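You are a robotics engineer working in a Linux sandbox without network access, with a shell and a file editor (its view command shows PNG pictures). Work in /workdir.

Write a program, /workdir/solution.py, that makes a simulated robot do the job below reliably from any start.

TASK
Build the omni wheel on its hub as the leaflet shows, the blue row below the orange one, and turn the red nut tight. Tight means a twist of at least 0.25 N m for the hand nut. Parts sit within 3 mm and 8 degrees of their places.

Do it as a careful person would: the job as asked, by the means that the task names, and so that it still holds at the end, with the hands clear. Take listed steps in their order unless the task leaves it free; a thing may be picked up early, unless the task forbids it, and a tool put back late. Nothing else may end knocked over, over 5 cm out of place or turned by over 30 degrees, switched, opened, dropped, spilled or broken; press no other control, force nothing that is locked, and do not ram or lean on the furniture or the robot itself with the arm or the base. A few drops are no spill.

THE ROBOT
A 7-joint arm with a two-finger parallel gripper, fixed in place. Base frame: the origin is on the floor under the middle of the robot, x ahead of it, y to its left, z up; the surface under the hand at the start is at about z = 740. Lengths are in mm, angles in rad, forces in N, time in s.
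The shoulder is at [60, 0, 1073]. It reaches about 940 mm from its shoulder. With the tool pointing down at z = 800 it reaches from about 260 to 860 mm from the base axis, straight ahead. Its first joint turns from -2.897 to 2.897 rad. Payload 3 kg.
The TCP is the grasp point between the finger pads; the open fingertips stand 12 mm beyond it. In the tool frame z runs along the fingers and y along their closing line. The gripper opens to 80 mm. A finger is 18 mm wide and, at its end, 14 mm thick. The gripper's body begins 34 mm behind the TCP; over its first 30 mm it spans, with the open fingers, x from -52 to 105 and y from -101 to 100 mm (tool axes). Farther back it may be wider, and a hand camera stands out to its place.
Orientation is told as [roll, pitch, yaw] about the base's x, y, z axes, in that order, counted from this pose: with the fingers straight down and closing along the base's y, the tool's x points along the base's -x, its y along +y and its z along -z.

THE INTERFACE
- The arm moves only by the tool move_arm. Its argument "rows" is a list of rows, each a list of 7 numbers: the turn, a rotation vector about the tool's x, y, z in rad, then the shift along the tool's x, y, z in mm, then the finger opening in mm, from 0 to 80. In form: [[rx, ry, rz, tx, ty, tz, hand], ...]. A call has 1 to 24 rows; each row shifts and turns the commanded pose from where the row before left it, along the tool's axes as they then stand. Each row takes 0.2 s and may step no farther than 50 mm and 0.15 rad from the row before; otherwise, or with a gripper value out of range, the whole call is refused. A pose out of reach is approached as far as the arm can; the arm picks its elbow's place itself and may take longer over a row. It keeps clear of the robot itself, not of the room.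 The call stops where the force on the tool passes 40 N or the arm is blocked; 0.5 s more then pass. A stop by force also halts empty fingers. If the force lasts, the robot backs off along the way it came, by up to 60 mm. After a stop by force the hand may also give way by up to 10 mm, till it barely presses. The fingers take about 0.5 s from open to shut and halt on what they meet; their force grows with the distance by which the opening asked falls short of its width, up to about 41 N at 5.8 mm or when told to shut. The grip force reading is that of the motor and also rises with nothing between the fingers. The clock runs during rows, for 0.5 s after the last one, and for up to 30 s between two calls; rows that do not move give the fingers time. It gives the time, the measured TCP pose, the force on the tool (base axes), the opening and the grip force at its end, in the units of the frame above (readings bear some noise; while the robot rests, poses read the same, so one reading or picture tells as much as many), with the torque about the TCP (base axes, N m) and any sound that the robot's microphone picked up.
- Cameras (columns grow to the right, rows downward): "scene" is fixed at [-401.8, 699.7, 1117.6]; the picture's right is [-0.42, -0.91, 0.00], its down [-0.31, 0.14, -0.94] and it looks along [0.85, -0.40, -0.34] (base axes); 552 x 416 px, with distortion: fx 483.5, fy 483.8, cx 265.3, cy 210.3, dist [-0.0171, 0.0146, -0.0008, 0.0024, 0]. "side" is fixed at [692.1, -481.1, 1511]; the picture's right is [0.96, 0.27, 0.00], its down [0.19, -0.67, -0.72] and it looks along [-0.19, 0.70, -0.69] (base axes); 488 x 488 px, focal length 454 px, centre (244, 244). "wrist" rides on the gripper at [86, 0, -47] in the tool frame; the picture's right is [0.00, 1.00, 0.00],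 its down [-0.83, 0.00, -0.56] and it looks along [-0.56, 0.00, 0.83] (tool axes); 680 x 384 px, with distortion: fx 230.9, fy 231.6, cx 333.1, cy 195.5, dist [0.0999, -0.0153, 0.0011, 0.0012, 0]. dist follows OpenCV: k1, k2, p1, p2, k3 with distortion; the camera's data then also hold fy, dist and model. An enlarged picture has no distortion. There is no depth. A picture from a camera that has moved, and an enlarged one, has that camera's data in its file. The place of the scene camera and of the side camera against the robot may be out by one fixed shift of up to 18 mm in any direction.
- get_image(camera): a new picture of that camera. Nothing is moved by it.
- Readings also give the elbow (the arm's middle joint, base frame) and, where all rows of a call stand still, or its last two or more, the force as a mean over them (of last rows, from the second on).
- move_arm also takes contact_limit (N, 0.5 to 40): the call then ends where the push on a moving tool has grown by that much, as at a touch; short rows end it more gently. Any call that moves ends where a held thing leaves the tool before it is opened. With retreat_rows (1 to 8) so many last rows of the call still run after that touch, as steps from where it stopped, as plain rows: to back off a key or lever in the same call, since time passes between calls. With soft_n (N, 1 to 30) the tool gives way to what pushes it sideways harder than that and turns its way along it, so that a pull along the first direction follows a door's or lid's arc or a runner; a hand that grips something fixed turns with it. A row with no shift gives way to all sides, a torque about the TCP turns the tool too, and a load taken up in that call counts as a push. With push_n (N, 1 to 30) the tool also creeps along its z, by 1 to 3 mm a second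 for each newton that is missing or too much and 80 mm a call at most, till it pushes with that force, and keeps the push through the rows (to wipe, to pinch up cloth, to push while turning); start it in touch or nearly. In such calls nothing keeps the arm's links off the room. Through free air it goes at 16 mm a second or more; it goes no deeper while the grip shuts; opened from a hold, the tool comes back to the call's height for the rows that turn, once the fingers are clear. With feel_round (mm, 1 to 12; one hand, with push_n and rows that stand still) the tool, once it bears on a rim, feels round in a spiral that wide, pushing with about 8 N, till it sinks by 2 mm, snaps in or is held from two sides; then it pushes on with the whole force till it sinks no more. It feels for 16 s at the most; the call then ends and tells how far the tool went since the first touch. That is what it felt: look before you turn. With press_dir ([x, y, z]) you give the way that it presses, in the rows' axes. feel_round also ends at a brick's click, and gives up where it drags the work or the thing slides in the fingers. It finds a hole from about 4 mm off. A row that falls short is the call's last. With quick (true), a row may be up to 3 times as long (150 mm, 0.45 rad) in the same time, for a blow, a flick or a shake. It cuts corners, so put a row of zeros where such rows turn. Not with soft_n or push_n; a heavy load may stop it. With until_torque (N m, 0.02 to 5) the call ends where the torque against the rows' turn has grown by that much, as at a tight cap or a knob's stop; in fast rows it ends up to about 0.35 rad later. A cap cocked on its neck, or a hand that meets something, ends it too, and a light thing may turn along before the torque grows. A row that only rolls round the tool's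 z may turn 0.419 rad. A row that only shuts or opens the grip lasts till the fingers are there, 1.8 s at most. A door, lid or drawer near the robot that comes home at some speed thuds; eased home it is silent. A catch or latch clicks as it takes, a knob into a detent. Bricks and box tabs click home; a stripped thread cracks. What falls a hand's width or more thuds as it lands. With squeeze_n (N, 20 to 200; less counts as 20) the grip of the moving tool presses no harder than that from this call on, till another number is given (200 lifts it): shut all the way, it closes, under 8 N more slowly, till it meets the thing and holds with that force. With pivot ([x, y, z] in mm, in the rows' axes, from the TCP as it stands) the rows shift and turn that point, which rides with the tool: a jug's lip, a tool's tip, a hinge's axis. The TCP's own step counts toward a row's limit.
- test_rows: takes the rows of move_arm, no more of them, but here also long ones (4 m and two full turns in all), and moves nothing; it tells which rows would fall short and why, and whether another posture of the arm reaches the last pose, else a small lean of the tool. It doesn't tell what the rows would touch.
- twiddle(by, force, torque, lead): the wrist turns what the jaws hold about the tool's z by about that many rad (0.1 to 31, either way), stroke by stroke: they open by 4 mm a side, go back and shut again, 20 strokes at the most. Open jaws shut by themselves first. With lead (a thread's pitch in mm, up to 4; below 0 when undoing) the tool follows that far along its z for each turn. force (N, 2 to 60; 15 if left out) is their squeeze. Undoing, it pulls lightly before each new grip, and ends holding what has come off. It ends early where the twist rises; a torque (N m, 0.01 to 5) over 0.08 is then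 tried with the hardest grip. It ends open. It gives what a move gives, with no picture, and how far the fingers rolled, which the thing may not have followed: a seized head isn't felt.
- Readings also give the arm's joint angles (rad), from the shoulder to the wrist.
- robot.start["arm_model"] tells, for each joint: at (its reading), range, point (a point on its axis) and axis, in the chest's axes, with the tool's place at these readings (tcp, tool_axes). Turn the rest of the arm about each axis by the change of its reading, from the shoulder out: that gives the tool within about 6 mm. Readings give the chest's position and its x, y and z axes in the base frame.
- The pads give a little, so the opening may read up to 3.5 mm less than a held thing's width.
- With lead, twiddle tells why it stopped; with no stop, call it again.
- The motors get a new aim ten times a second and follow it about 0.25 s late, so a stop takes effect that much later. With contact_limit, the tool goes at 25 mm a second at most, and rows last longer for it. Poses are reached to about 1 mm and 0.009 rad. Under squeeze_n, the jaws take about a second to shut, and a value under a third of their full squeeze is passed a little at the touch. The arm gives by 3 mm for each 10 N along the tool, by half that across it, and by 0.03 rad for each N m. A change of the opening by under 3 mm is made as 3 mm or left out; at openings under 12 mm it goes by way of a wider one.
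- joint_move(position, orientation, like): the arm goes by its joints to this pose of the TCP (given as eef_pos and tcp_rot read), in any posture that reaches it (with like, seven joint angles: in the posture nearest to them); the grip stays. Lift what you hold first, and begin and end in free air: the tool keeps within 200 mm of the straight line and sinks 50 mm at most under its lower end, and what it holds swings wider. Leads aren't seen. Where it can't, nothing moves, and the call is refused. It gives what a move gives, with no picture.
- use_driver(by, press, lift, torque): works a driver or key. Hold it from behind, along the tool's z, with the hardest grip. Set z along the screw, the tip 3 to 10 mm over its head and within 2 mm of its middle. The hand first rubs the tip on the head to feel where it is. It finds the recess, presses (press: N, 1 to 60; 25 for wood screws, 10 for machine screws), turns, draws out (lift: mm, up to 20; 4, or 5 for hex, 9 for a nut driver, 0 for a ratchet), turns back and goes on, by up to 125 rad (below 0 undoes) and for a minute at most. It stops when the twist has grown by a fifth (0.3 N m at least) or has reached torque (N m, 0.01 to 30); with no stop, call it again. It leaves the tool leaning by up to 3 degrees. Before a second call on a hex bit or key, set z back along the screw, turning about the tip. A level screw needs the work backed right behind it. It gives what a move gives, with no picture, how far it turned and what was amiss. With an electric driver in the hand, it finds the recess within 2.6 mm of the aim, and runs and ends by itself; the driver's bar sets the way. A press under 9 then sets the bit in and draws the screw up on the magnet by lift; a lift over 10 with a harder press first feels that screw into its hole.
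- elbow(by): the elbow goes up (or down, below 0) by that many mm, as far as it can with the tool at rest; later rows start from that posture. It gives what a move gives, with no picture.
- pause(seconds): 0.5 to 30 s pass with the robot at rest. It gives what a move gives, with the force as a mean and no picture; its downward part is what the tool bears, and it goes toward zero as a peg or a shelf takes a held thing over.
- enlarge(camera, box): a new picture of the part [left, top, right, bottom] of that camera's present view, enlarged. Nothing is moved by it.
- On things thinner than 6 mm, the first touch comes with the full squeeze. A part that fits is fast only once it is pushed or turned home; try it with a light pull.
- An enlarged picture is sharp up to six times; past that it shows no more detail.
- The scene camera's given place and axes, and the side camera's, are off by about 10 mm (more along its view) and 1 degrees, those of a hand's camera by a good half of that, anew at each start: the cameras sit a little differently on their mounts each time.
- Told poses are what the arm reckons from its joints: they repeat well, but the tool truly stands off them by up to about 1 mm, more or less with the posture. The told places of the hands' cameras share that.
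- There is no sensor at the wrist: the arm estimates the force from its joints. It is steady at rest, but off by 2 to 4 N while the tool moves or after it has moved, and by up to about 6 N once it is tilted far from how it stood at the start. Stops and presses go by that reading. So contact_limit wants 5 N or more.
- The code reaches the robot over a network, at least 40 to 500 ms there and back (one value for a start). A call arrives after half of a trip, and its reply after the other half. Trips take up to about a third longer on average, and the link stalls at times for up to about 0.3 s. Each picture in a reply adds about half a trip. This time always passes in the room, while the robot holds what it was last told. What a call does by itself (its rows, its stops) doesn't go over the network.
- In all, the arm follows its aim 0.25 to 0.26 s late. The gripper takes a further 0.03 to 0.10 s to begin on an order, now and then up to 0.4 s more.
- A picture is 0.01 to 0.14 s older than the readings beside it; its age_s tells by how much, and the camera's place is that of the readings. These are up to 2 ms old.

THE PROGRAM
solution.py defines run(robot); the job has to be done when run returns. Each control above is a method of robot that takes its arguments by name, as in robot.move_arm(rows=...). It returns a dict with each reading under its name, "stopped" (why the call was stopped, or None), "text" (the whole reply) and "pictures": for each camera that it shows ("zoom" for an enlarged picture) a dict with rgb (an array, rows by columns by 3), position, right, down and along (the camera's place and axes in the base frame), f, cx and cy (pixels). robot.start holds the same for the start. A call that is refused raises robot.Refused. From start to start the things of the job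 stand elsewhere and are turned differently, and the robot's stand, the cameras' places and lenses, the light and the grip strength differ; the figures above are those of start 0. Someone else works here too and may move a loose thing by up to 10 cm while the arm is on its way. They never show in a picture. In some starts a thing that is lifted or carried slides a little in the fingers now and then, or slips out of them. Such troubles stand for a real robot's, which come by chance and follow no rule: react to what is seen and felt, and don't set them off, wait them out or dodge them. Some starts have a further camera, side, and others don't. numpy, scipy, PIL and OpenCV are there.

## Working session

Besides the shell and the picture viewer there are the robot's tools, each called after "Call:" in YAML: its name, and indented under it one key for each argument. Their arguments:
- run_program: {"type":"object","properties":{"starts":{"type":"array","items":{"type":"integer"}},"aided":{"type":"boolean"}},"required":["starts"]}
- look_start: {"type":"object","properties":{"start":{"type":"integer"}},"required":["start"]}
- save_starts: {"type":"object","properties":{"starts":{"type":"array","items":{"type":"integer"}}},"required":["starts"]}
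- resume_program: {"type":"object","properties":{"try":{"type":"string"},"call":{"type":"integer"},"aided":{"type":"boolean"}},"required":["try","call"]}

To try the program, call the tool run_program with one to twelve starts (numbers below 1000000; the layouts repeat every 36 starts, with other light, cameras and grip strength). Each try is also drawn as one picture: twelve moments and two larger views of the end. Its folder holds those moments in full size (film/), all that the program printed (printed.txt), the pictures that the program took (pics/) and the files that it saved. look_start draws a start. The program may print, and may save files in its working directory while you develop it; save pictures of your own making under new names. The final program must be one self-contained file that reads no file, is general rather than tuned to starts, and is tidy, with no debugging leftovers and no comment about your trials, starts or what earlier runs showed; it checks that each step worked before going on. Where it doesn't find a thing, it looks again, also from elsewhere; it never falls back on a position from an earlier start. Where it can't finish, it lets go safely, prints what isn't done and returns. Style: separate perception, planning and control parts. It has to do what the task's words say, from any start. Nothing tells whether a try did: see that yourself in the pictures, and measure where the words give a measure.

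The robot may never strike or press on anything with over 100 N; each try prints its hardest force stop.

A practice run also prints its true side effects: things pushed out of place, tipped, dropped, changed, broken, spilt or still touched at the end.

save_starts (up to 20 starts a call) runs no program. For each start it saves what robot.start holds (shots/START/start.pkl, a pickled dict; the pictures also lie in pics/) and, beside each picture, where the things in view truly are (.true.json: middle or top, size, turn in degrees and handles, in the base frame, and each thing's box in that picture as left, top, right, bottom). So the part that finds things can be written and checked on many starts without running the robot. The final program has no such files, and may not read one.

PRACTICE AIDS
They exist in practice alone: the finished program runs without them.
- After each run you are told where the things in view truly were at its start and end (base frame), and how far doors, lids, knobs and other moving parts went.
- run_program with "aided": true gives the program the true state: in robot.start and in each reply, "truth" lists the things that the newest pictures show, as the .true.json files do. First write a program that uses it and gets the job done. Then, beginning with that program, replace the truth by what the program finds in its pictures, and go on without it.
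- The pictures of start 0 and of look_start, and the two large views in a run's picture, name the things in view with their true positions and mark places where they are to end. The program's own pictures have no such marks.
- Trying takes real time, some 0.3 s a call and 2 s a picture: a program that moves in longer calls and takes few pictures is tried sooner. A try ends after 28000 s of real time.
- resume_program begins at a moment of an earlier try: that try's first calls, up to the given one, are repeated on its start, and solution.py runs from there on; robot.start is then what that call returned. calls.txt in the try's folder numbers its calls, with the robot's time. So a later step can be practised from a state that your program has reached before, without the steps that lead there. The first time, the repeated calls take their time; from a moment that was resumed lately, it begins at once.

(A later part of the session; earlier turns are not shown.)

```bash
cd /workdir && cat dev/src/3_planning.py dev/src/4_control.py
```

```text
# ======================================================================================
# Planning: where the hand can be, how it grasps and places, and the ways in between
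# ======================================================================================

APPROACH = 45.0     # how far behind a grasp the hand stops for a last look
PLATE_GAP = 57.4    # what the finger gap reads on a plate's core
ROLLER_GAP = 20.0


def box_skin(low, high, spacing):
    axes = [np.linspace(a, b, int(np.ceil((b - a) / spacing)) + 1) for a, b in zip(low, high)]
    grid = np.stack(np.meshgrid(*axes), -1).reshape(-1, 3)
    return grid[(np.isclose(grid, low) | np.isclose(grid, high)).any(1)]


@functools.lru_cache(maxsize=None)
def finger_skin(opening):
    return np.vstack([box_skin(low, high, 3.5 if high[2] > 0 else 6.0)
                      for low, high in finger_boxes(opening)])


HAND_SKIN = np.vstack([box_skin((-22, -102, -50), (22, 102, -34), 8),      # palm
                       box_skin((-32, -102, -105), (32, 102, -50), 16),
                       box_skin((55, -25, -80), (105, 25, -34), 10),       # camera
                       box_skin((-52, -30, -105), (-32, 30, -34), 12),
                       box_skin((-45, -45, -150), (90, 45, -105), 25)])


@dataclass
class Posture:
    """The arm behind a pose of the tool, with its elbow up."""
    stretch: float      # from the shoulder to the wrist
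    bend: float         # of the wrist
    twist: float        # of the last joint, from the middle of its range
    spine: np.ndarray   # points along the wrist and the forearm

    @classmethod
    def behind(cls, tool):
        x, y, z = tool.R.T
        flange = tool.p - WRIST_BACK * z - SHOULDER
        outward = unit(flange * [1, 1, 0])
        side = unit(outward - (outward @ z) * z)
        wrist = flange - WRIST_OFFSET * side
        stretch = np.linalg.norm(wrist)
        cosine = (UPPER_ARM ** 2 + stretch ** 2 - FOREARM ** 2) / (2 * UPPER_ARM * stretch)
        rise = np.arctan2(wrist[2], wrist @ outward) + np.arccos(np.clip(cosine, -1, 1))
        elbow = UPPER_ARM * (np.cos(rise) * outward + np.sin(rise) * UP)
        bend = (np.arctan2((wrist - elbow) @ outward, elbow[2] - wrist[2]) - 0.21
                - np.arctan2(z @ outward, -z[2]))
        spine = np.vstack([flange + 60 * z, flange, np.linspace(wrist, elbow, 9)]) + SHOULDER
        return cls(stretch, bend, wrap(np.arctan2(-side @ y, -side @ x) - np.pi / 4), spine)

    @property
    def strain(self):
        """0 where the arm is at ease, 1 at a limit, and infinite past it."""
        ease = min((718 - self.stretch) / 25, (self.stretch - 170) / 50,
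                   (2.78 - abs(self.twist)) / 0.4, (self.bend + 0.62) / 0.2)
        return max(0.0, 1 - ease) if ease >= 0 else np.inf


def strain(tool):
    return Posture.behind(tool).strain


class Room:
    """What the hand must keep clear of."""

    def __init__(self, scene, without=None, extra=()):
        things = [scene.rack, scene.base, scene.hub, *scene.loose, *scene.mounted]
        self.solids = solids_of(thing for thing in things if thing is not without) + list(extra)
        self.solids += [scene.leaflet] * (scene.leaflet is not None)
        self.lows = np.reshape([solid.low for solid in self.solids], (-1, 3))
        self.highs = np.reshape([solid.high for solid in self.solids], (-1, 3))
        self.table = scene.table

    def clearance(self, points, enough):
        """The points' least distance from all but the table, or enough if it is more."""
        low, high = points.min(0) - enough, points.max(0) + enough
        least = enough
        for i in np.flatnonzero(((self.lows < high) & (self.highs > low)).all(1)):
            near = ((points > self.lows[i] - enough) & (points < self.highs[i] + enough)).all(1)
            if near.any():
                least = min(least, self.solids[i].distance(points[near]))
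        return least

    def slack(self, tool, opening, load=None, enough=3.0):
        """The room to spare round the fingers, the hand, the arm and the load (tool's frame)."""
        fingers, hand = tool.apply(finger_skin(round(opening))), tool.apply(HAND_SKIN)
        if min(fingers[:, 2].min() - 1.2, hand[:, 2].min() - 2.5) < self.table:
            return -1.0
        least = self.clearance(fingers, enough)
        if least > 0:
            least = min(least, self.clearance(hand, enough + 3) - 3,
                        self.clearance(Posture.behind(tool).spine, enough + 70) - 70)
        if load is not None:
            least = min(least, self.clearance(tool.apply(load), enough))
        return least


def wheel_room(scene, height=45.0):
    """The room that the wheel will take when it is built up to this height over the flange."""
    return Solid(scene.hub.pose.apply(extrude(regular(16, PLATE_RADIUS + 4), 0, height)))


def cheapest_first(options, extra_cost):
    """Yields the options, given as sorted (cost, option), by their cost with extra_cost added."""
    waiting = []
    for order, (cost, option) in enumerate(options):
        while waiting and waiting[0][0] <= cost:
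            yield heapq.heappop(waiting)[2]
        total = cost + extra_cost(option)
        if np.isfinite(total):
            heapq.heappush(waiting, (total, order, option))
    while waiting:
        yield heapq.heappop(waiting)[2]


def by_cost(options):
    return sorted(options, key=lambda pair: pair[0])


def tightness(slack):
    return np.inf if slack < 0.4 else 2.0 * (3.0 - min(slack, 3.0)) ** 2


def turning(tool, present):
    """A small cost for the turn that the wrist has to make."""
    return 0.1 * abs(Posture.behind(tool).twist - Posture.behind(present).twist)


# ---- Grasps ----

@dataclass
class Grasp:
    """A way to hold a shape. Only a final grasp can mount it; the others bring it out to one."""
    hand: Pose          # the tool in the shape's frame
    opening: float      # on the way in
    width: float        # what the fingers close on
    final: bool


def leaning(centre, yaw, pitch=0.0, roll=0.0):
    return Pose(centre, rot("z", yaw) @ rot("x", roll) @ rot("y", pitch) @ FINGERS_DOWN)


def roller_grasps():
    """Across the barrel, or from pin to pin; the angles are counted in degrees."""
    kinds = [(0, skew, (21.6 + 18 * np.sin(abs(skew) * DEG)) / np.cos(skew * DEG))
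             for skew in both_ways(0, 10, 20, 30, 45)]
    kinds += [(90, skew, 50.0) for skew in both_ways(0, 8, 16, 22)]
    depths = (6, 0, 0), (3.5, 0, 0.5), (8.5, 0, 2), (6, 4, 2), (6, -4, 2)
    for (turn, skew, width), flip, pitch, roll, (back, aside, depth_cost), spare in itertools.product(
            kinds, (0, 180), both_ways(0, 10, 20, 30, 38, 45), both_ways(0, 8, 15, 22), depths, (12, 5)):
        final = turn == 0 and skew == 0 and abs(pitch) <= 10 and aside == 0
        cost = (0 if final else 8) + abs(pitch) / 8 + abs(roll) / (3 if turn else 7) + depth_cost
        cost += (skew / (9 if turn else 12)) ** 2 + (spare < 10)
        hand = leaning((0, 0, 0), (turn + skew + flip) * DEG, pitch * DEG, roll * DEG)
        yield cost, Grasp(hand.along(x=aside, z=-back), width + spare, width, final)


def plate_grasps(shape):
    """Across the core, or across the neck of a spoke."""
    for k, pitch in itertools.product(range(6), both_ways(0, 8, 15, 22, 30)):
        yaw, lean = (k + 0.5) * SECTOR, abs(pitch) * DEG
        height = 12 * np.cos(lean) + 9 * np.sin(lean) + (2.5 if shape.height < 10 else 4.0)
        if abs(pitch) <= 22:
            final = abs(pitch) <= 8
            hand = leaning(height * UP, yaw, pitch * DEG)
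            yield (0 if final else 8) + abs(pitch) / 4, Grasp(hand, 74.0, CORE_WIDTH, final)
        for flip in (0, np.pi):
            hand = leaning(rot("z", yaw) @ [NECK_RADIUS, 0, height], yaw + flip, pitch * DEG)
            yield 13 + abs(pitch) / 4, Grasp(hand, NECK_WIDTH + 10, NECK_WIDTH, False)


def nut_grasps():
    for k, pitch, spare in itertools.product(range(12), both_ways(0, 10, 20, 30, 40), (14, 6)):
        hand = leaning(6 * UP, (k + 0.5) * np.pi / 6, pitch * DEG).along(z=-9.5 - abs(pitch) / 8)
        cost = (8 if pitch else 0) + abs(pitch) / 6 + (spare < 10)
        yield cost, Grasp(hand, 42.0 + spare, 41.5, pitch == 0)


@functools.lru_cache(maxsize=None)
def grasps_of(shape):
    return by_cost(roller_grasps() if shape is ROLLER else
                   nut_grasps() if shape is NUT else plate_grasps(shape))


def plan_lift(scene, room, thing):
    """Shifts that bring the thing up: straight, or drawn out from under the wheel. None if caught."""
    cloud, outward = thing.cloud(), unit((thing.pose.p - scene.hub.pose.p) * [1, 1, 0])
    for out in (0, 10, 20, 35, 50):
        shifts = [2 * UP + part * out * outward for part in (0.5, 1) if out]
        shifts += [up * UP + out * outward for up in (15, 30, APPROACH)]
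        if room.clearance(np.vstack([cloud + shift for shift in shifts]), 1.0) > -2.5:
            return shifts
    return None


def grasp_cost(room, thing, grasp, lift):
    """What reach and room add to a grasp's cost: on the way in, shut, and lifting."""
    tool = thing.pose @ grasp.hand
    cost, slack = 4 * strain(tool), 3.0
    states = itertools.chain(((tool.along(z=-back), grasp.opening) for back in (0, 12, 28, APPROACH)),
                             ((Pose(tool.p + shift, tool.R), grasp.width) for shift in (0, *lift)))
    for pose, opening in states:
        if np.isinf(cost + tightness(slack)):
            return np.inf
        slack = min(slack, room.slack(pose, opening))
    return max(cost, 4 * strain(tool.along(z=-APPROACH))) + tightness(slack)


def plan_grasps(scene, thing, present, extra=(), final_only=False):
    """The grasps that the thing can be picked up with, best first."""
    room = Room(scene, thing, extra)
    lift = plan_lift(scene, room, thing)
    options = (pair for pair in grasps_of(thing.shape) if lift and (pair[1].final or not final_only))
    return cheapest_first(options, lambda grasp: grasp_cost(room, thing, grasp, lift)
                          + turning(thing.pose @ grasp.hand, present))


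def is_handy(scene, thing, present, extra=()):
    """Whether the thing can be picked up with a final grasp."""
    return next(plan_grasps(scene, thing, present, extra, final_only=True), None) is not None


# ---- Places ----

def plan_set_downs(scene, held, present):
    """Poses of the tool that lay the held thing (tool's frame) on a free spot of the table."""
    shape, wheel = held.shape, [wheel_room(scene)]
    room, hull = Room(scene, extra=wheel), ConvexHull(np.array(scene.landmarks)[:, :2])
    spots = np.mgrid[tuple(slice(a, b, 20.0) for a, b in zip(hull.min_bound, hull.max_bound))]
    options = []
    for spot in spots.reshape(2, -1).T:
        inside = -(hull.equations @ [*spot, 1]).max()
        if inside < 0.6 * shape.radius + 10 or not 330 < flat_distance(spot, SHOULDER) < 720:
            continue
        free = room.clearance(at_height([spot] * 2, scene.table + 4) + [[0, 0, 0], [0, 0, 35]],
                              shape.radius + 50) - shape.radius
        if free > 8 and all(flat_distance(spot, other) > 2.5 * shape.radius for other in scene.taken):
            cost = flat_distance(spot, present.p) / 100 + (50 - free) / 6 + max(0, 80 - inside) / 20
            options += [(cost, Pose.level(*spot, scene.table + shape.rest, yaw))
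                        for yaw in np.arange(8) * np.pi / 4]

    def extra_cost(pose):
        tool = pose @ held.pose.inv()
        cost = 4 * max(strain(tool), strain(tool.raised(APPROACH))) + turning(tool, present)
        if np.isfinite(cost):
            cost += tightness(min(room.slack(tool.raised(2), 70), room.slack(tool.raised(30), 70)))
        return cost if np.isfinite(cost) and is_handy(scene, Thing(shape, pose), tool, wheel) else np.inf

    return (pose @ held.pose.inv() for pose in cheapest_first(by_cost(options), extra_cost))


def roller_seat(carrier, slot):
    """The pose of a roller that lies in one of the carrier's six pairs of slots."""
    return carrier.pose.turned("z", slot * SECTOR) @ Pose(
        (SLOT_RADIUS, 0, carrier.shape.height - SLOT_SINK), rot("z", np.pi / 2))


def plan_seatings(scene, seat, held, present):
    """Turns of the held roller in its seat: leaning outward lets the palm pass the hub's top."""
    room = Room(scene)

    def extra_cost(turn):
        tool = seat @ turn @ held.pose.inv()
        poses = tool, tool.raised(12), tool.raised(25), tool.along(z=-20), tool.along(z=-APPROACH)
        slack = min(room.slack(pose, ROLLER_GAP + 8) for pose in poses)
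        return 4 * strain(tool) + tightness(slack) + turning(tool, present)

    return cheapest_first([(lean / 20, Pose(R=rot("x", lean * DEG) @ rot("z", flip)))
                           for lean in (0, 6, 12, 17, 20, 24, 28) for flip in (0, np.pi)], extra_cost)


def plan_threadings(scene, place, held, present):
    """The poses, one for each way round, in which the held plate or nut goes on the hub."""
    room = Room(scene)
    top = scene.hub.pose.p[2] + SHAFT_LENGTH + 10 - place.p[2]

    def extra_cost(pose):
        tool = (pose @ held.pose.inv()).raised(top)
        return 4 * strain(tool) + turning(tool, present) + tightness(room.slack(tool, 70))

    return cheapest_first([(0, place.turned("z", turn))
                           for turn in np.arange(0, 2 * np.pi - 0.01, held.shape.period)], extra_cost)


def lowest_over_hub(scene, tool):
    """The pose, raised as far as the palm needs to stay off the hub's top."""
    thread = scene.hub.solids()[1]
    while thread.distance(tool.apply(HAND_SKIN)) < 1.0:
        tool = tool.raised(0.5)
    return tool


# ---- Looks and ways ----

def at_ease(tool):
    """The pose, moved toward or away from the robot till the arm is neither folded nor stretched."""
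    outward = unit((tool.p - SHOULDER) * [1, 1, 0])
    for _ in range(40):
        arm = Posture.behind(tool)
        step = -5 if arm.stretch > 705 else 5 if arm.stretch < 215 or arm.bend < -0.5 else 0
        if step == 0:
            break
        tool = Pose(tool.p + step * outward, tool.R)
    return tool


def bearing(point):
    return float(np.arctan2(point[1] - SHOULDER[1], point[0] - SHOULDER[0]))


def looking_at(mount, point, axes, distance):
    """The tool's pose that shows the point a little above the picture's middle, off the fingers."""
    sight = axes @ mount.R @ [0, -np.sin(0.17), np.cos(0.17)]
    return Pose(point - distance * sight - axes @ mount.p, axes)


def plan_looks(scene, mount, point, distance, like):
    """Poses that show the point from this distance, with the tool turned as nearly as like is."""
    room = Room(scene)
    options = [like.R] + [leaning(point, bearing(point) + turn * np.pi / 4, pitch).R
                          for turn in range(-2, 5) for pitch in (0, 0.4, -0.3)]
    options = by_cost([(np.linalg.norm(to_rotvec(axes @ like.R.T)),
                        looking_at(mount, point, axes, distance)) for axes in options])

    def extra_cost(tool):
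        eased = at_ease(tool)
        clear = np.isfinite(strain(eased)) and room.slack(eased, 80, enough=16) > 15
        return flat_distance(tool.p, eased.p) / 60 + 2 * strain(eased) if clear else np.inf

    return map(at_ease, cheapest_first(options, extra_cost))


def survey_poses(table, bearings):
    """High over the bench and above all that stands on it."""
    return [leaning(SHOULDER * [1, 1, 0] + rot("z", angle) @ [430, 0, table + 410], angle, 0.25)
            for angle in bearings]


def plan_calibration(scene, plates):
    """A plate that stands free, and upright poses over it: high and low, each way round."""
    room = Room(scene)
    for plate in sorted(plates, key=lambda plate: abs(flat_distance(plate.pose.p, SHOULDER) - 480)
                        - 300 * plate.quality):
        for first, second in ((-0.7, 2.3), (0.0, 3.0), (-1.4, 1.6), (0.0, 1.8), (-1.0, 0.8)):
            poses = [leaning(standing(plate.pose, scene.table + height).p, bearing(plate.pose.p) + turn)
                     for height, turn in ((230, first), (230, second), (70, second), (70, first))]
            if all(strain(pose) < 0.5 and room.slack(pose, 80, enough=25) > 20
                   for pose in poses + [poses[-1].raised(-40)]):
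                return plate, poses
    return None, []


def plan_search(scene, near):
    """Points to look at, with the tool's lean for each: all over the table, then under the wheel."""
    hull, hub = ConvexHull(np.array(scene.landmarks)[:, :2]), standing(scene.hub.pose, scene.table).p
    points = [SHOULDER * [1, 1, 0] + rot("z", angle) @ [radius, 0, scene.table]
              for radius in (330, 560, 790) for angle in np.arange(-1.6, 2.2, 240 / radius)]
    points = [p for p in points if (hull.equations @ [p[0], p[1], 1]).max() < 140]
    points.sort(key=lambda p: flat_distance(p, near))
    looks = [(p, leaning(p, bearing(p), 0.3)) for p in [near] + points]
    for yaw in bearing(hub) + np.arange(-2, 4) * SECTOR if scene.mounted else ():
        looks.append((hub + rot("z", yaw) @ [-50, 0, 0], leaning(hub, yaw, -0.3)))
    return looks


def between(a, b, step, turn):
    """Poses on the straight way from a to b, no more than step and turn apart; b is the last."""
    vector = to_rotvec(a.R.T @ b.R)
    count = int(max(1, np.ceil(np.linalg.norm(b.p - a.p) / step), np.ceil(np.linalg.norm(vector) / turn)))
    return [Pose(a.p + (b.p - a.p) * t, a.R @ from_rotvec(vector * t))
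            for t in np.arange(1, count + 1) / count]


def sweep(a, b):
    """Waypoints from a to b that keep the arm at ease and the last joint within its range."""
    twists = [Posture.behind(pose).twist for pose in (a, b)]
    leans = [Pose(R=rot("z", -bearing(pose.p) - twist) @ pose.R) for pose, twist in zip((a, b), twists)]
    turn = bearing(b.p) + twists[1] - bearing(a.p) - twists[0]
    count = int(max(1, np.ceil(np.linalg.norm(b.p - a.p) / 140), np.ceil(abs(turn) / 0.55)))
    change = to_rotvec(leans[0].R.T @ leans[1].R)
    poses = []
    for t in np.arange(1, count) / count:
        p = a.p + (b.p - a.p) * t
        yaw = bearing(p) + twists[0] + (twists[1] - twists[0]) * t
        poses.append(at_ease(Pose(p, rot("z", yaw) @ leans[0].R @ from_rotvec(change * t))))
    return poses + [b]


def plan_route(scene, start, goal, opening, load=None):
    """Waypoints from start to goal: up, across as low as is clear, and down. None if all is blocked."""
    room = Room(scene)
    slack = functools.partial(room.slack, opening=opening, load=load, enough=15.0)
    at_ends = min(slack(start), slack(goal), 3.0) - 1.0
    for wanted, height in itertools.product((14.0, 5.0), (0, 75, 105, 135, 170, 220, 280, 350, 420)):
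        a, b = (pose if pose.p[2] >= scene.table + height else
                at_ease(pose.raised(scene.table + height - pose.p[2])) for pose in (start, goal))
        across = sweep(a, b)
        crossing = [pose for c, d in zip([a] + across, across) for pose in between(c, d, 20, 0.15)]
        upright_parts = between(start, a, 15, 1) + between(b, goal, 15, 1)
        high_enough = min(a.p[2], b.p[2]) > scene.table + 50
        if high_enough and all(slack(pose) > wanted for pose in crossing) and all(
                slack(pose) > at_ends for pose in upright_parts):
            return [a] * (a is not start) + across + [goal] * (b is not goal)
    return None


# ======================================================================================
# Control: the arm, the fingers and the camera
# ======================================================================================

class Mishap(Exception):
    """A step went wrong in a way that another try may mend."""


class GiveUp(Exception):
    """The job can't be finished."""


class Arm:
    """Moves the tool to poses in the base frame, keeping count of the pose last commanded."""

    def __init__(self, robot):
        self.robot, self.reading = robot, robot.start
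        self.aim, self.opening = self.pose, 80.0
        self.camera = Camera(robot.start["pictures"]["wrist"], self.pose)

    @property
    def pose(self):
        turn = Rotation.from_euler("xyz", self.reading["tcp_rot"]).as_matrix()
        return Pose(self.reading["eef_pos"], turn @ FINGERS_DOWN)

    @property
    def gap(self):
        return float(self.reading["finger_gap"])

    def _rows(self, poses):
        steps = [a.inv() @ b for a, b in zip([self.aim] + poses, poses)]
        return [[*map(float, to_rotvec(step.R)), *map(float, step.p), self.opening] for step in steps]

    def _track(self, aim):
        """Takes the pose that was read for the commanded one, where they differ by more than noise."""
        pose = self.pose
        off = np.abs(pose.p - aim.p) > 0.75
        askew = np.linalg.norm(to_rotvec(pose.R @ aim.R.T)) > 0.011
        self.aim = Pose(np.where(off, pose.p, aim.p), pose.R if askew else aim.R)
        return off.any() or askew

    def can_follow(self, waypoints):
        try:
            return "fall short" not in self.robot.test_rows(rows=self._rows(waypoints))["text"]
        except self.robot.Refused:
            return False

    def follow(self, waypoints, step=48.0, **options):
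        """Goes through the waypoints in straight lines. Gives whether it got to the last."""
        poses = [pose for a, b in zip([self.aim] + waypoints, waypoints)
                 for pose in between(a, b, step, 0.145)] + waypoints[-1:]
        for first in range(0, len(poses), 24):
            batch = poses[first:first + 24]
            self.reading = self.robot.move_arm(rows=self._rows(batch), **options)
            if self.reading["stopped"] or np.linalg.norm(self.pose.p - batch[-1].p) > 12:
                self.aim = self.pose
                return False
            self.aim = batch[-1]
        self._track(self.aim)
        return True

    def move(self, *waypoints, step=48.0):
        """A move through free air."""
        if not self.follow(list(waypoints), step):
            raise Mishap(f"a move was cut short ({self.reading['stopped']})")

    def settle(self, pose):
        """A short move, repeated if the tool ends off the pose."""
        for _ in range(2):
            self.move(pose, step=15.0)
            if np.array_equal(self.aim.p, pose.p):
                break

    def feel(self, pose, force=8.0):
        """A slow move that ends at a touch. Gives how far from the pose it ended."""
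        self.follow([pose], 5.0, contact_limit=force)
        return float(np.linalg.norm(self.pose.p - pose.p))

    def press(self, force):
        """Creeps along the tool till it pushes with this force. Gives whether it came to rest."""
        for _ in range(5):
            before = self.pose.p
            self.reading = self.robot.move_arm(rows=self._rows([self.aim] * 10), push_n=force)
            self.aim = self.pose
            if np.linalg.norm(self.pose.p - before) < 0.25:
                return True
        return False

    def fingers(self, opening):
        self.opening = float(np.clip(opening, 0, 80))
        self.reading = self.robot.move_arm(rows=self._rows([self.aim] * 2))

    def twiddle(self, **options):
        self.reading = self.robot.twiddle(**options)
        self.aim, self.opening = self.pose, self.gap
        return self.reading["text"]

    def look(self):
        return View(self.camera, self.robot.get_image(camera="wrist")["pictures"]["wrist"], self.gap)

    def zoom(self, points):
        """An enlarged picture of the points."""
        box = self.camera.box_around(self.pose, points)
        if box is None:
            return self.look()
        picture = self.robot.enlarge(camera="wrist", box=box)["pictures"]["zoom"]
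        return View(self.camera, picture, self.gap)
```

```bash
cd /workdir && sed -n 1,320p dev/src/5_job.py
```

```text
# ======================================================================================
# The job
# ======================================================================================

def surround(thing, margin):
    """Points round a thing, to frame a picture of it."""
    return np.vstack([thing.cloud() + margin * offset for offset in np.vstack([np.eye(3), -np.eye(3)])])


class Bench:
    """Finds things on the bench, picks them up and lays them down."""

    def __init__(self, arm):
        self.arm, self.scene = arm, Scene()
        self.held = None    # the thing in the fingers, in the tool's frame
        self.grasp = None
        self.last_place = {}    # by shape: where to begin a search
        self.setbacks = []      # places where a pick came to nothing

    # ---- Getting about ----

    def way_to(self, goal, opening=None):
        """A clear way that the arm can follow, or None."""
        load = self.held and self.held.cloud()
        route = plan_route(self.scene, self.arm.aim, goal, opening or self.arm.gap, load)
        return route if route and self.arm.can_follow(route) else None

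    def go_to_first(self, options, pose_of=lambda option: option, opening_of=lambda option: None):
        """Goes to the pose of the first option that can be reached, and gives that option."""
        for option in itertools.islice(options, 12):
            route = self.way_to(pose_of(option), opening_of(option))
            if route:
                self.arm.opening = opening_of(option) or self.arm.opening
                self.arm.move(*route)
                return option
        raise Mishap("there is no clear way")

    def go_and_face(self, point, distance, like=None):
        looks = plan_looks(self.scene, self.arm.camera.mount, point, distance, like or self.arm.aim)
        self.go_to_first(looks, opening_of=lambda _: 80.0)

    def observe(self, point, distance=230.0, like=None):
        """Looks at the point and brings the scene up to date."""
        self.go_and_face(point, distance, like)
        view = self.arm.look()
        update_scene(self.scene, view)
        return view

    # ---- Taking stock ----

    def survey(self):
        """Finds the fixtures and the loose parts, and calibrates the camera on a plate."""
        scene, camera, views = self.scene, self.arm.camera, []
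        for bearings in ((-0.7, 0.0, 0.7, 1.4), (1.05, 0.35, -0.35, -1.05)):
            poses = survey_poses(scene.table, bearings)
            for pose in poses[::-1] if bearing(self.arm.aim.p) > 0.35 else poses:
                self.arm.move(*sweep(self.arm.aim, pose))
                views.append(self.arm.look())
            plates = distinct([plate for view in views for colour in COVER
                               for plate in spot_plates(view, scene, colour)], 60)
            if not plates:
                continue
            camera.table_colour = table_colour(views, plates)
            for view in views:
                view.refresh()
            scene.leaflet = find_leaflet(views, scene.table, 14.0)
            scene.base = spot_base(views, scene)
            if scene.leaflet and scene.base:
                break
        if not (plates and scene.base):
            raise GiveUp("the hub and its plates aren't in sight")
        views += self.calibrate_on(plates)
        for view in views:
            view.refresh()
        scene.leaflet = find_leaflet(views, scene.table, 4.0) or scene.leaflet
        scene.base = spot_base(views, scene) or scene.base
        scene.rack = spot_rack(views, scene)
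        self.find_hub()
        for view in views:
            update_scene(scene, view, 750.0)
        for thing in [scene.base, scene.rack, *scene.loose]:
            if thing is not None and (thing.shape is not ROLLER or thing.quality > 0.92):
                scene.landmarks += list(thing.cloud()[::5])

    def calibrate_on(self, plates):
        """Measures the camera's mount and the table's height. Gives the wide views taken for it."""
        arm, scene = self.arm, self.scene
        plate, poses = plan_calibration(scene, plates)
        views, closeups = [], []
        for pose in poses:
            self.go_to_first([pose])
            if len(views) < 2:
                views.append(arm.look())
                plate = min(spot_plates(views[-1], scene, plate.shape.shade) or [plate],
                            key=lambda rough, near=plate: flat_distance(rough.pose.p, near.pose.p))
            closeups.append((plate, arm.zoom(surround(plate, 20))))
        sightings = sight_plate(closeups) if closeups else []
        if len(sightings) < 4:
            raise Mishap("the camera couldn't be calibrated")
        plate = calibrate(arm.camera, sightings, scene.table)
        if max(np.linalg.norm(thing.pose.p - plate.pose.p) for thing in sightings) > 3:
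            raise Mishap("the plate moved while the camera was calibrated on it")
        reach = plate.shape.height + 12
        arm.opening = 28.0
        arm.move(Pose(plate.pose.p + (reach + 14) * UP, arm.aim.R))
        felt = arm.press(8.0)
        table = arm.pose.p[2] - reach
        arm.move(arm.aim.raised(40))
        if not felt or abs(table - scene.table) > 6:
            raise Mishap("the plate wasn't felt where it was seen")
        scene.table = table
        calibrate(arm.camera, sightings, table)
        return views

    def find_hub(self):
        """Measures the hub from straight above, till two views agree."""
        scene, found = self.scene, []
        for turn in (0.0, 1.2, 0.6, -0.6, 1.8):
            scene.hub = Thing(HUB, scene.base.pose.raised(FLANGE_HEIGHT))
            flange = scene.hub.pose.p
            self.go_and_face(flange, 230, leaning(flange, bearing(flange) + turn, 0.42))
            if not found:
                view = self.arm.look()
                scene.base = spot_base([view], scene) or scene.base
            hub = locate_hub(scene.base, self.arm.zoom(surround(scene.hub, 10)))
            for other in found:
                turned = wrap(other.pose.yaw - hub.pose.yaw, SECTOR)
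                if (flat_distance(hub.pose.p, other.pose.p) < 1.5 and abs(turned) < 1.5 * DEG
                        and min(hub.quality, other.quality) > 0.5):
                    hub.pose = Pose.level(*(hub.pose.p + other.pose.p) / 2, hub.pose.yaw + turned / 2)
                    scene.hub, scene.base.pose.p[:2] = hub, hub.pose.p[:2]
                    return update_scene(scene, view)
            found.append(hub)
        raise Mishap("the hub couldn't be measured")

    def lying(self, shape):
        return [thing for thing in self.scene.loose if thing.shape is shape]

    def search(self, is_done, near):
        """Looks over the table from close by, beginning at near, until is_done says so."""
        for point, like in plan_search(self.scene, near):
            if is_done():
                break
            try:
                self.observe(point, 270.0, like)
            except Mishap:
                self.back_off()
        return is_done()

    # ---- Picking up and laying down ----

    def pick(self, thing):
        """Looks at the thing twice on the way in, grasps and lifts it. Gives False if it is gone."""
        arm, scene, shape = self.arm, self.scene, thing.shape
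        self.last_place[shape] = thing.pose.p
        self.setbacks.append(thing.pose.p)
        first = next(plan_grasps(scene, thing, arm.aim), None)
        overview = self.observe(thing.pose.p, like=first and thing.pose @ first.hand)
        if thing not in scene.loose or thing.shape is not shape:
            return False
        for _ in range(3):
            grasp = self.go_to_first(plan_grasps(scene, thing, arm.aim),
                                     lambda g: (thing.pose @ g.hand).along(z=-APPROACH),
                                     lambda g: g.opening)
            if not self.measure(thing, [overview, arm.zoom(surround(thing, 10))]):
                self.observe(thing.pose.p, 270.0)
                return False
            room = Room(scene, thing)
            lift = plan_lift(scene, room, thing)
            if lift and np.isfinite(grasp_cost(room, thing, grasp, lift)):
                break
        else:
            raise Mishap("there is no room for the fingers")
        tool = thing.pose @ grasp.hand
        arm.settle(tool.along(z=-28))
        if arm.feel(tool) > 2.5:
            raise Mishap("the fingers met something")
        arm.fingers(0)
        scene.loose.remove(thing)
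        self.grasp, self.held = grasp, Thing(shape, gripped(thing, grasp, arm.pose))
        self.check_grip()
        arm.move(*(Pose(arm.aim.p + shift, arm.aim.R) for shift in lift), step=16.0)
        self.check_grip()
        self.setbacks.pop()
        return True

    def measure(self, thing, views):
        """Fits the thing to the views. If it isn't there, strikes it out and gives False."""
        scene = self.scene
        views = [facing(view, scene, thing.pose.p) for view in views]
        found = locate(thing, views, scene)
        if found.quality < 0.45 or np.linalg.norm(found.pose.p - thing.pose.p) > 12:
            scene.loose.remove(thing)
            return False
        thing.become(found)
        if scene.rack and flat_distance(thing.pose.p, scene.rack.pose.p) < 170:
            rack = locate_rack(scene.rack.pose, [view.without(thing.solids()) for view in views], 3.0)
            scene.rack = rack if rack.quality > 0.4 else scene.rack
        return True

    def check_grip(self):
        least = self.grasp.width - 5 if self.grasp.final else 9.0
        if not least < self.arm.gap < self.grasp.width + (1.5 if self.grasp.final else 8):
            raise Mishap(f"the grip isn't right (gap {self.arm.gap:.1f} mm)")

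    def look_at_held(self, also=()):
        """Measures where the thing sits in the fingers. Gives the view, which shows also too."""
        self.check_grip()
        points = self.arm.pose.apply(surround(self.held, 4))
        view = self.arm.zoom(np.vstack([points, *also]))
        found = locate_held(self.held, view)
        if found.quality < 0.35:
            raise Mishap("the part can't be made out in the fingers")
        self.held = found
        return view

    def release(self, spare):
        """Opens the fingers by a little, and draws them back along the tool."""
        arm = self.arm
        thing = Thing(self.held.shape, arm.pose @ self.held.pose)
        arm.fingers(arm.gap + spare)
        self.held = self.grasp = None
        arm.move(arm.aim.along(z=-APPROACH), step=15.0)
        return thing

    def set_down(self):
        """Lays the held thing on a free spot, and looks where it has come to lie."""
        arm, scene = self.arm, self.scene
        for _ in range(3):
            tool = self.go_to_first(plan_set_downs(scene, self.held, arm.aim),
                                    lambda pose: pose.raised(35))
            self.check_grip()
            short = arm.feel(tool.raised(0.5), 10.0)
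            self.check_grip()
            if short < 7:
                break
            scene.taken.append((tool @ self.held.pose).p)
            arm.move(tool.raised(50))
        thing = self.release(12.0)
        self.last_place[thing.shape] = thing.pose.p
        scene.loose.append(replace(thing, quality=0.9, view=None))
        self.observe(thing.pose.p)

    def back_off(self):
        """After a mishap: lets go of nothing, but gets the hand up into free air."""
        arm = self.arm
        if self.held:
            arm.fingers(0)
        if self.held and arm.gap < 8:
            self.last_place[self.held.shape] = standing(arm.pose, self.scene.table).p
            self.held = self.grasp = None
        rise = self.scene.table + 130 - arm.aim.p[2]
        if rise > 0:
            clear = arm.aim.raised(25) if self.held else arm.aim.along(z=-25)
            arm.follow([clear, at_ease(clear.raised(max(0, rise - 25)))], 15.0)

    def recover(self):
        """Gets the hand clear and empty, and looks again where the mishap was."""
        place = standing(self.arm.pose, self.scene.table).p
        for _ in range(3):
            try:
                self.back_off()
                if self.held:
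                    self.grasp = replace(self.grasp, width=self.arm.gap, final=False)
                    self.set_down()
                return self.observe(place, 270.0)
            except Mishap as mishap:
                print(f"Trying again: {mishap}.")

    def promising(self, shape):
        """The things of this shape that haven't failed twice, the nearest to the hub first."""
        hub = self.scene.hub.pose.p
        return sorted((thing for thing in self.lying(shape) if sum(
            flat_distance(thing.pose.p, place) < 20 for place in self.setbacks) < 2),
            key=lambda thing: flat_distance(thing.pose.p, hub))

    def fetch(self, shape):
        """Gets a thing of this shape into a final grasp, by way of a free spot if need be."""
        scene = self.scene
        for _ in range(6):
            near = self.last_place.get(shape, scene.base.pose.p)
            if not self.search(lambda: self.promising(shape), near):
                self.setbacks.clear()
            things = self.promising(shape)
            if not things:
                raise GiveUp("the part can't be found")
            if self.pick(next((t for t in things if is_handy(scene, t, self.arm.aim)), things[0])):
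                if self.grasp.final:
                    return
                self.set_down()
        raise Mishap("the part can't be got into the right grip")

    def let_go(self):
        """Ends with the hand empty, if it can be emptied safely, and clear of everything."""
        with contextlib.suppress(Mishap, self.arm.robot.Refused):
            if self.held:
                self.recover()
            self.back_off()


def gripped(thing, grasp, tool):
    """The thing in the tool's frame once the jaws have shut, which centres it between them."""
    planned, found = grasp.hand.inv(), tool.inv() @ thing.pose
    return Pose([found.p[0], planned.p[1], found.p[2]], planned.R)


class Assembly:
    """Puts the parts on the hub."""

    def __init__(self, bench):
        self.bench, self.arm, self.scene = bench, bench.arm, bench.scene
        self.plates = []    # those on the hub, from the lowest up
        self.row = {}       # the rollers in the top carrier, by slot
        self.unsure = False  # whether the row has to be looked at before work on it goes on

    def retry(self, step, *arguments, tries=8):
        for _ in range(tries):
            try:
```

```bash
cd /workdir && sed -n 320,600p dev/src/5_job.py; cat dev/wrap.py; cat dev/build.sh dev/resume.py dev/ed.py
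```

```text
            try:
                return step(*arguments)
            except Mishap as mishap:
                print(f"Trying again: {mishap}.")
                self.bench.recover()
        raise GiveUp("it went wrong too often")

    def take_stock(self):
        bench, scene = self.bench, self.scene
        for attempt in range(3, 0, -1):
            try:
                bench.survey()
                break
            except Mishap as mishap:
                if attempt == 1:
                    raise
                print(f"Trying again: {mishap}.")
                bench.back_off()
        for plate in [thing for thing in scene.loose if thing.shape.radius > 50]:
            if plate.range > 300:
                bench.observe(plate.pose.p)
        bench.search(lambda: len(bench.lying(ROLLER)) >= 12 and all(
            bench.lying(shape) for shape in (NUT, *CARRIER.values(), *COVER.values())), scene.hub.pose.p)

    def clear_hub(self):
        """Moves away what the wheel would be in the way of. The nearest rollers go first anyway."""
        scene, hub = self.scene, self.scene.hub.pose.p
        for _ in range(10):
            near = sorted((thing for thing in scene.loose if thing.shape is not CARRIER["blue"]
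                           and flat_distance(thing.pose.p, hub) < 170 + thing.shape.radius),
                          key=lambda thing: flat_distance(thing.pose.p, hub))
            early = [thing for thing in near if thing.shape is ROLLER][:5]
            for covered in near:
                wheel = wheel_room(scene, 23.0 if covered in early else 45.0)
                if not is_handy(scene, covered, self.arm.aim, [wheel]) and any(
                        plan_grasps(scene, covered, self.arm.aim)):
                    break
            else:
                return
            if self.bench.pick(covered):
                self.bench.set_down()

    # ---- Plates ----

    def stack_top(self):
        """The pose of the hub at the height where the next part lies."""
        return self.scene.hub.pose.raised(sum(plate.shape.height for plate in self.plates))

    def place_for(self, shape):
        """A plate's pose on the hub. A cover must lie as its carrier does, to pass the rollers."""
        top = self.stack_top()
        yaw = top.yaw - shape.hole_phase
        if shape in COVER.values():
            yaw += wrap(self.plates[-1].pose.yaw - yaw, SECTOR)
        return Pose.level(*top.p, yaw)

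    def hover(self, place):
        """Brings the held part just over the hub's top. Gives its pose on the hub and that height."""
        bench = self.bench
        bench.look_at_held()
        rise = self.scene.hub.pose.p[2] + SHAFT_LENGTH + 6 - place.p[2]
        place = bench.go_to_first(plan_threadings(self.scene, place, bench.held, self.arm.aim),
                                  lambda pose: (pose @ bench.held.pose.inv()).raised(rise + 14))
        bench.look_at_held()
        self.arm.settle((place @ bench.held.pose.inv()).raised(rise))
        return place

    def thread_plate(self, shape):
        """Lets the plate down the hub, as far as the hand can follow. Gives its place."""
        bench, arm = self.bench, self.arm
        bench.fetch(shape)
        place = self.hover(self.place_for(shape))
        for turn in (0.0, 0.02, -0.02, 0.04, -0.04):
            if turn:
                bench.look_at_held()
            tool = lowest_over_hub(self.scene, place.turned("z", turn) @ bench.held.pose.inv())
            if turn:
                arm.move(standing(tool, arm.pose.p[2] + 4))
            short = arm.feel(tool, 12.0)
            bench.check_grip()
            if short < 3.0:
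                bench.release(9.0)
                return place
        arm.move(standing(arm.aim, self.scene.hub.pose.p[2] + SHAFT_LENGTH + 35), step=10.0)
        raise Mishap("the plate doesn't go down the hub")

    def sight_on_hub(self, shape, place):
        """The part as it sits on the hub, seen from two sides; None if it isn't there."""
        room = Thing(shape, place)
        self.scene.mounted.append(room)
        try:
            views = self.look_down(np.vstack([surround(room, 5), surround(room, 0) + 25 * UP]))
        finally:
            self.scene.mounted.remove(room)
        found = locate_on_hub(shape, place, views, self.scene)
        return found if found.quality > 0.4 and found.pose.p[2] > place.p[2] - 4 else None

    def look_down(self, points):
        """Enlarged pictures of the wheel: from straight above, and before that from aslant."""
        top, views = self.stack_top().p, []
        for turn, pitch in ((1.2, 0.0), (0.3, 0.42)):
            self.bench.go_and_face(top, 200.0, leaning(top, bearing(top) + turn, pitch))
            views.append(self.arm.zoom(points))
        return views

    def mount_plate(self, shape):
        """Puts the plate on the hub, unless it has fallen onto it, and sees it home."""
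        place = self.place_for(shape)
        plate = None if self.bench.lying(shape) else self.sight_on_hub(shape, place)
        if plate is None:
            place = self.thread_plate(shape)
            plate = self.sight_on_hub(shape, place)
        for force in (10.0, 25.0, None):
            if plate is None:
                raise Mishap("the plate isn't on the hub")
            if plate.pose.p[2] < place.p[2] + 1.6 and plate.pose.tilt < 1.0 * DEG:
                plate.pose = Pose.level(*plate.pose.p, plate.pose.yaw)
                self.scene.mounted.append(plate)
                return self.plates.append(plate)
            if plate.pose.p[2] > self.scene.hub.pose.p[2] + HEX_LENGTH - 3 or not force:
                self.scene.loose.append(plate)
                raise Mishap("the plate is caught on the hub")
            self.press_home(Thing(shape, place), force)
            plate = self.sight_on_hub(shape, place)

    def press_home(self, plate, force):
        """Pushes on the plate's core with the fingertips, one on each side of the hub."""
        arm, top = self.arm, plate.pose.p + plate.shape.height * UP
        tool = lowest_over_hub(self.scene, leaning(top + 11 * UP, bearing(top) + np.pi / 4))
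        self.bench.go_to_first([standing(tool, self.scene.hub.pose.p[2] + SHAFT_LENGTH + 25)],
                               opening_of=lambda _: 35.0)
        arm.feel(tool, force)
        arm.move(tool.raised(APPROACH))

    # ---- Rollers ----

    def remeasure(self, view, hiding=()):
        """Follows the top carrier, which has some play on the hub."""
        carrier = self.plates[-1]
        hiding = self.scene.hub.solids()[:2] + solids_of([*self.row.values(), *hiding])
        found = fit_pose(carrier.shape, carrier.pose, [view.without(hiding)],
                         (1, 1, 0.5, 0.002, 0.002, 0.04))
        if found.quality > 0.4:
            carrier.pose = found.pose

    def lower_roller(self, slot):
        """Lowers the held roller into its slots. Gives whether it is seen to be in them."""
        bench, arm, carrier = self.bench, self.arm, self.plates[-1]

        def seat():
            return roller_seat(carrier, slot)

        def look():
            view = bench.look_at_held([surround(Thing(ROLLER, seat()), 22)])
            self.remeasure(view, [Thing(ROLLER, view.tool @ bench.held.pose)])

        turn = bench.go_to_first(plan_seatings(self.scene, seat(), bench.held, arm.aim),
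                                 lambda turn: (seat() @ turn @ bench.held.pose.inv()).raised(25))
        look()
        tool = seat() @ turn @ bench.held.pose.inv()
        arm.settle(tool.raised(14))
        arm.feel(tool.raised(0.5), 15.0)
        bench.check_grip()
        view = arm.zoom(surround(Thing(ROLLER, seat()), 4))
        if is_in_slots(bench.held, view, seat()):
            return True
        arm.move(arm.aim.raised(25), step=10.0)
        bench.look_at_held()
        return False

    def mount_roller(self, slot):
        bench, arm = self.bench, self.arm
        bench.fetch(ROLLER)
        bench.look_at_held()
        if not any(self.lower_roller(slot) for _ in range(3)):
            raise Mishap("the roller doesn't go into its slots")
        bench.release(8.0)
        roller = Thing(ROLLER, roller_seat(self.plates[-1], slot))
        view = arm.zoom(surround(roller, 22))
        self.remeasure(view, [roller])
        if not self.check_slot(slot, [view]):
            raise Mishap("the roller isn't in its slots")

    def check_slot(self, slot, views):
        """Enters and tells whether one of the views shows a roller seated there."""
        scene, seat = self.scene, roller_seat(self.plates[-1], slot)
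        if slot in self.row:
            scene.mounted.remove(self.row.pop(slot))
        if any(is_seated(locate_in_seat(seat, view.without(scene.hub.solids()[:2])), seat)
               for view in views):
            self.row[slot] = Thing(ROLLER, seat)
            scene.mounted.append(self.row[slot])
        return slot in self.row

    def inspect_row(self):
        """Looks which slots are filled, and takes off the wheel any roller that lies amiss."""
        carrier = self.plates[-1]
        for _ in range(4):
            views = self.look_down(surround(carrier, 22))[::-1]
            self.remeasure(views[0])
            for slot in range(6):
                self.check_slot(slot, views[:1])
            strays = spot_strays(views, self.scene, self.stack_top().p[2])
            known = [thing for thing in self.scene.loose if thing.shape is ROLLER and any(
                np.linalg.norm(thing.pose.p - stray.pose.p) < 20 for stray in strays)]
            self.scene.loose[:] = [thing for thing in self.scene.loose if thing not in known] + strays
            on_top = [thing for thing in strays if thing.pose.p[2] > self.scene.hub.pose.p[2] - 8]
            if not on_top:
                return
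            if self.bench.pick(max(on_top, key=lambda thing: thing.pose.p[2])):
                self.bench.set_down()
        raise Mishap("a roller lies amiss on the wheel")

    def fill_row(self):
        if self.unsure:
            self.inspect_row()
        self.unsure = True
        for slot in range(6):
            if slot not in self.row:
                self.mount_roller(slot)
        self.inspect_row()
        if len(self.row) < 6:
            raise Mishap("a roller has left its slots")

    def mount_row(self):
        self.row, self.unsure = {}, False
        self.retry(self.fill_row, tries=12)

    # ---- The nut ----

    def mount_nut(self):
        bench, arm = self.bench, self.arm
        bench.fetch(NUT)
        top = self.scene.hub.pose.p[2] + SHAFT_LENGTH
        place = self.hover(self.stack_top())
        tool = standing(place, top - 6) @ bench.held.pose.inv()
        arm.feel(tool, 6.0)
        print("nut", (arm.pose @ bench.held.pose).p - self.scene.hub.pose.p)
        for _ in range(4):
            text = arm.twiddle(by=31, force=20, torque=0.4, lead=THREAD_PITCH)
            print(text, (arm.pose @ bench.held.pose).p - self.scene.hub.pose.p)
            arm.zoom(arm.pose.apply(surround(bench.held, 10)))
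            if (arm.pose @ bench.held.pose).p[2] < place.p[2] + 1.0:
                break
        bench.release(10.0)
        self.sight_on_hub(NUT, place)

    def steps(self):
        def plate(shape):
            return lambda: self.retry(self.mount_plate, shape)

        return [("finding the parts", self.take_stock),
                ("making room round the hub", lambda: self.retry(self.clear_hub)),
                ("the blue carrier", plate(CARRIER["blue"])),
                ("the blue row's rollers", self.mount_row),
                ("the blue cover", plate(COVER["blue"])),
                ("the orange carrier", plate(CARRIER["orange"])),
                ("the orange row's rollers", self.mount_row),
                ("the orange cover", plate(COVER["orange"])),
                ("the red nut", lambda: self.retry(self.mount_nut))]


def run(robot):
    bench = Bench(Arm(robot))
    steps = Assembly(bench).steps()
    for done, (name, step) in enumerate(steps):
        try:
            step()
        except (GiveUp, Mishap, robot.Refused) as reason:
            print(f"Stopped at {name}: {reason}.")
            print("Not done: " + ", ".join(name for name, _ in steps[done:]) + ".")
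            break
    else:
        print("The wheel is built and its nut is tight.")
    bench.let_go()


# ---- development wrapper ----
import pickle as _pk, traceback as _tb, time as _tm
np.set_printoptions(linewidth=200, suppress=True, precision=1)
_LOG, _REC, _ST = [], [], dict(n=0, t=0.0)
_print = print
def print(*a):
    _LOG.append(f"[{_ST['n']} {_ST['t']:.0f}s] " + " ".join(map(str, a)))
def _f(t):
    if t is None: return "None"
    return f"{_name(t.shape)} {t.pose.p} yaw {t.pose.yaw/DEG:.1f} tilt {t.pose.tilt/DEG:.1f} q {t.quality:.2f}"
def _name(s):
    for n, x in (("roller", ROLLER), ("heldroller", HELD_ROLLER), ("nut", NUT), ("hub", HUB), ("base", HUB_BASE), ("rack", RACK)):
        if s is x: return n
    return s.shade + ("Carrier" if s.height > 10 else "Cover")
class _Spy:
    def __init__(s, robot):
        s._r, s.start, s.Refused = robot, robot.start, robot.Refused
        for p in s.start["pictures"].values(): p["n"] = 0
    def __getattr__(s, name):
        def call(**k):
            try: r = getattr(s._r, name)(**k)
            except s.Refused as e:
                _REC.append((name, k, str(e))); print("REFUSED", name, e); raise
            _ST["n"] += 1; _ST["t"] = r.get("t", _ST["t"])
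            for p in r.get("pictures", {}).values(): p["n"] = _ST["n"]
            _REC.append((name, k, {a: ({c: {x: y for x, y in p.items() if x != "rgb"} for c, p in b.items()} if a == "pictures" else b) for a, b in r.items()}))
            if r.get("stopped"): print("  stop:", r["stopped"][:90], r["eef_pos"], r["ft_force"], r["finger_gap"])
            if name == "test_rows" and "short" in r["text"]: print("  test:", r["text"][:130])
            if "sound" in r: print("  sound:", r["sound"])
            return r
        return call
def _spy(owner, name, fmt):
    old = owner[name] if isinstance(owner, dict) else getattr(owner, name)
    def new(*a, **k):
        r = old(*a, **k)
        m = fmt(r, *a, **k)
        if m: print(m)
        return r
    if isinstance(owner, dict): owner[name] = new
    else: setattr(owner, name, new)
_G = globals()
_spy(_G, "calibrate", lambda r, c, u, t=None: f"calib {len(u)} {_f(r)} err {c.error.p} {1000*to_rotvec(c.error.R)} res {max(np.abs(x.pose.p-r.pose.p).max() for x in u):.1f} colour {c.table_colour}")
_spy(_G, "find_leaflet", lambda r, *a: f"leaflet {r and r.corners[:3].ravel()}")
_spy(_G, "locate_hub", lambda r, b, v: f"{_f(r)} | {_f(b)}")
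_spy(_G, "spot_rack", lambda r, *a: _f(r))
_spy(_G, "locate_held", lambda r, h, v: f"  held {r.pose.p} moved {r.pose.p-h.pose.p} turn {to_rotvec(r.pose.R@h.pose.R.T)/DEG} q {r.quality:.2f}")
_spy(Bench, "measure", lambda r, s, t, v: f" measured {r} {_f(t)} fit {_ST['fit'].quality:.2f}" if not r else f" measured {_f(t)}")
_spy(Bench, "pick", lambda r, s, t: " gone" if not r else f" picked final={s.grasp.final} gap {s.arm.gap} open {s.grasp.opening:.0f} tilt {s.arm.pose.tilt/DEG:.0f} hand {s.grasp.hand.p} yaw {s.grasp.hand.yaw/DEG:.0f}")
_spy(Bench, "release", lambda r, s, sp: f" released {_f(r)}")
_spy(Assembly, "take_stock", lambda r, s: "stock " + "; ".join(f"{_name(t.shape)} {t.pose.p.round()} {t.quality:.2f}" for t in s.scene.loose))
_spy(_G, "locate_on_hub", lambda r, sh, pl, v, sc: f"ONHUB {_f(r)} dz {r.pose.p[2]-pl.p[2]:.1f} dyaw {wrap(r.pose.yaw-pl.yaw,SECTOR)/DEG:.1f}")
_spy(_G, "spot_strays", lambda r, *a: "strays " + "; ".join(map(_f, r)))
_spy(_G, "is_in_slots", lambda r, h, v, seat: f"  inslots {r} off {(seat.inv()@_ST['fit'].pose).p} axle {(seat.inv()@_ST['fit'].pose).R[1:,0]/DEG} q {_ST['fit'].quality:.2f} kin {(seat.inv()@v.tool@h.pose).p}")
_spy(Arm, "twiddle", lambda r, s, **k: f"TWIDDLE {k} {s.pose.p} {s.reading['moment']} {s.reading['stopped']} {r[:400]!r}")
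_spy(_G, "fit_pose", lambda r, *a, **k: _ST.update(fit=r))
_spy(Assembly, "remeasure", lambda r, s, *a: f"  carrier {s.plates[-1].pose.p} {s.plates[-1].pose.yaw/DEG:.2f} q {_ST['fit'].quality:.2f}")
_spy(_G, "locate_in_seat", lambda r, seat, v: f"SEAT {is_seated(r, seat)} off {(seat.inv()@r.pose).p} axle {(seat.inv()@r.pose).R[1:,0]/DEG} q {r.quality:.2f}")
_spy(Arm, "press", lambda r, s, f: f"press {r} {s.pose.p} {s.reading['ft_force']}")
_inslots = is_in_slots
is_in_slots = lambda *a: _inslots(*a) or True
_SHAPES = {_name(s): s for s in (ROLLER, NUT, HUB, HUB_BASE, RACK, *CARRIER.values(), *COVER.values())}
_CHECK = {}
def _pack(t): return t and (_name(t.shape), t.pose.p, t.pose.R, t.quality)
def _unpack(t): return t and Thing(_SHAPES[t[0]], Pose(t[1], t[2]), t[3])
def _snap(a, step):
    s, c = a.scene, a.arm.camera
    _CHECK[_ST["n"]] = dict(step=step, error=(c.error.p, c.error.R), colour=c.table_colour, table=s.table, leaflet=s.leaflet and s.leaflet.corners,
        fix=[_pack(t) for t in (s.rack, s.base, s.hub)], loose=[_pack(t) for t in s.loose], mounted=[_pack(t) for t in s.mounted], landmarks=list(s.landmarks),
        plates=[s.mounted.index(t) for t in a.plates], row={k: s.mounted.index(t) for k, t in a.row.items()})
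_steps = Assembly.steps
def _wrapped_steps(a):
    steps, first = _steps(a), 0
    if "RESUME" in _G:
        d, s, c = RESUME, a.scene, a.arm.camera
        c.error, c.table_colour, s.table, s.leaflet = Pose(*d["error"]), d["colour"], d["table"], d["leaflet"] is not None and Solid(d["leaflet"]) or None
        s.rack, s.base, s.hub = map(_unpack, d["fix"]); s.loose, s.mounted, s.landmarks = list(map(_unpack, d["loose"])), list(map(_unpack, d["mounted"])), d["landmarks"]
        a.plates, a.row, first = [s.mounted[i] for i in d["plates"]], {k: s.mounted[i] for k, i in d["row"].items()}, d["step"]
        a.arm.opening = a.arm.gap
        print(f"calib 0 resumed [0 0 {s.table}] err {c.error.p} {1000*to_rotvec(c.error.R)} colour {c.table_colour}")
    def wrapped(i, name, step):
        def go():
            if i: _snap(a, i)
            print("STEP", i, name, f"cpu {_tm.process_time():.0f}"); step()
        return name, go
    return [wrapped(i, *s) for i, s in enumerate(steps)][first:]
Assembly.steps = _wrapped_steps
_run = run
def run(robot):
    t0 = _tm.process_time()
    if "RESUME" in _G and "REPLAY" not in _G: robot.start["pictures"] = robot.get_image(camera="wrist")["pictures"]
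    try: _run(_Spy(robot))
    except Exception: print(_tb.format_exc())
    print(f"cpu {_tm.process_time()-t0:.0f}")
    if "REPLAY" not in _G:
        open("log.txt", "w").write("\n".join(_LOG) + "\n")
        _pk.dump(({a: b for a, b in robot.start.items()}, _REC), open("rec.pkl", "wb"))
        _pk.dump(_CHECK, open("check.pkl", "wb"))
        _print("\n".join(l[-300:] for l in _LOG if "Trying" in l or "Stopped" in l or "Trace" in l or "built" in l)[-500:])
#!/bin/sh
cd /workdir
if [ "$1" = final ]; then cat dev/src/*.py > solution.py; else cat dev/src/*.py dev/wrap.py > solution.py; fi
python -m pyflakes solution.py 2>/dev/null; python -c "import ast;ast.parse(open('solution.py').read())"
# resume.py RUNDIR STEP : builds solution.py to go on from that step; prints the call number
import sys,pickle,base64,glob,os
c=pickle.load(open(sys.argv[1]+'/check.pkl','rb'));n=[k for k,d in c.items() if d['step']==int(sys.argv[2])][0]
src=''.join(open(f).read() for f in sorted(glob.glob('/workdir/dev/src/*.py')))+open('/workdir/dev/wrap.py').read()
src+=f"\nimport base64\nRESUME=_pk.loads(base64.b64decode({base64.b64encode(pickle.dumps(c[n]))!r}))\n"
if len(sys.argv)>3: src+=open(sys.argv[3]).read()
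open('/workdir/solution.py','w').write(src);print('call',n)
def sub(p,pairs):
    p='/workdir/dev/'+p
    s=open(p).read()
    for a,b in pairs:
        if isinstance(a,tuple):
            i=s.index(a[0]);j=s.index(a[1],i) if a[1] else len(s);s=s[:i]+b+s[j:]
        else:
            assert a in s,a
            s=s.replace(a,b)
    open(p,'w').write(s)
M,P,L,C,J='src/1_model.py','src/2_perception.py','src/3_planning.py','src/4_control.py','src/5_job.py'
```

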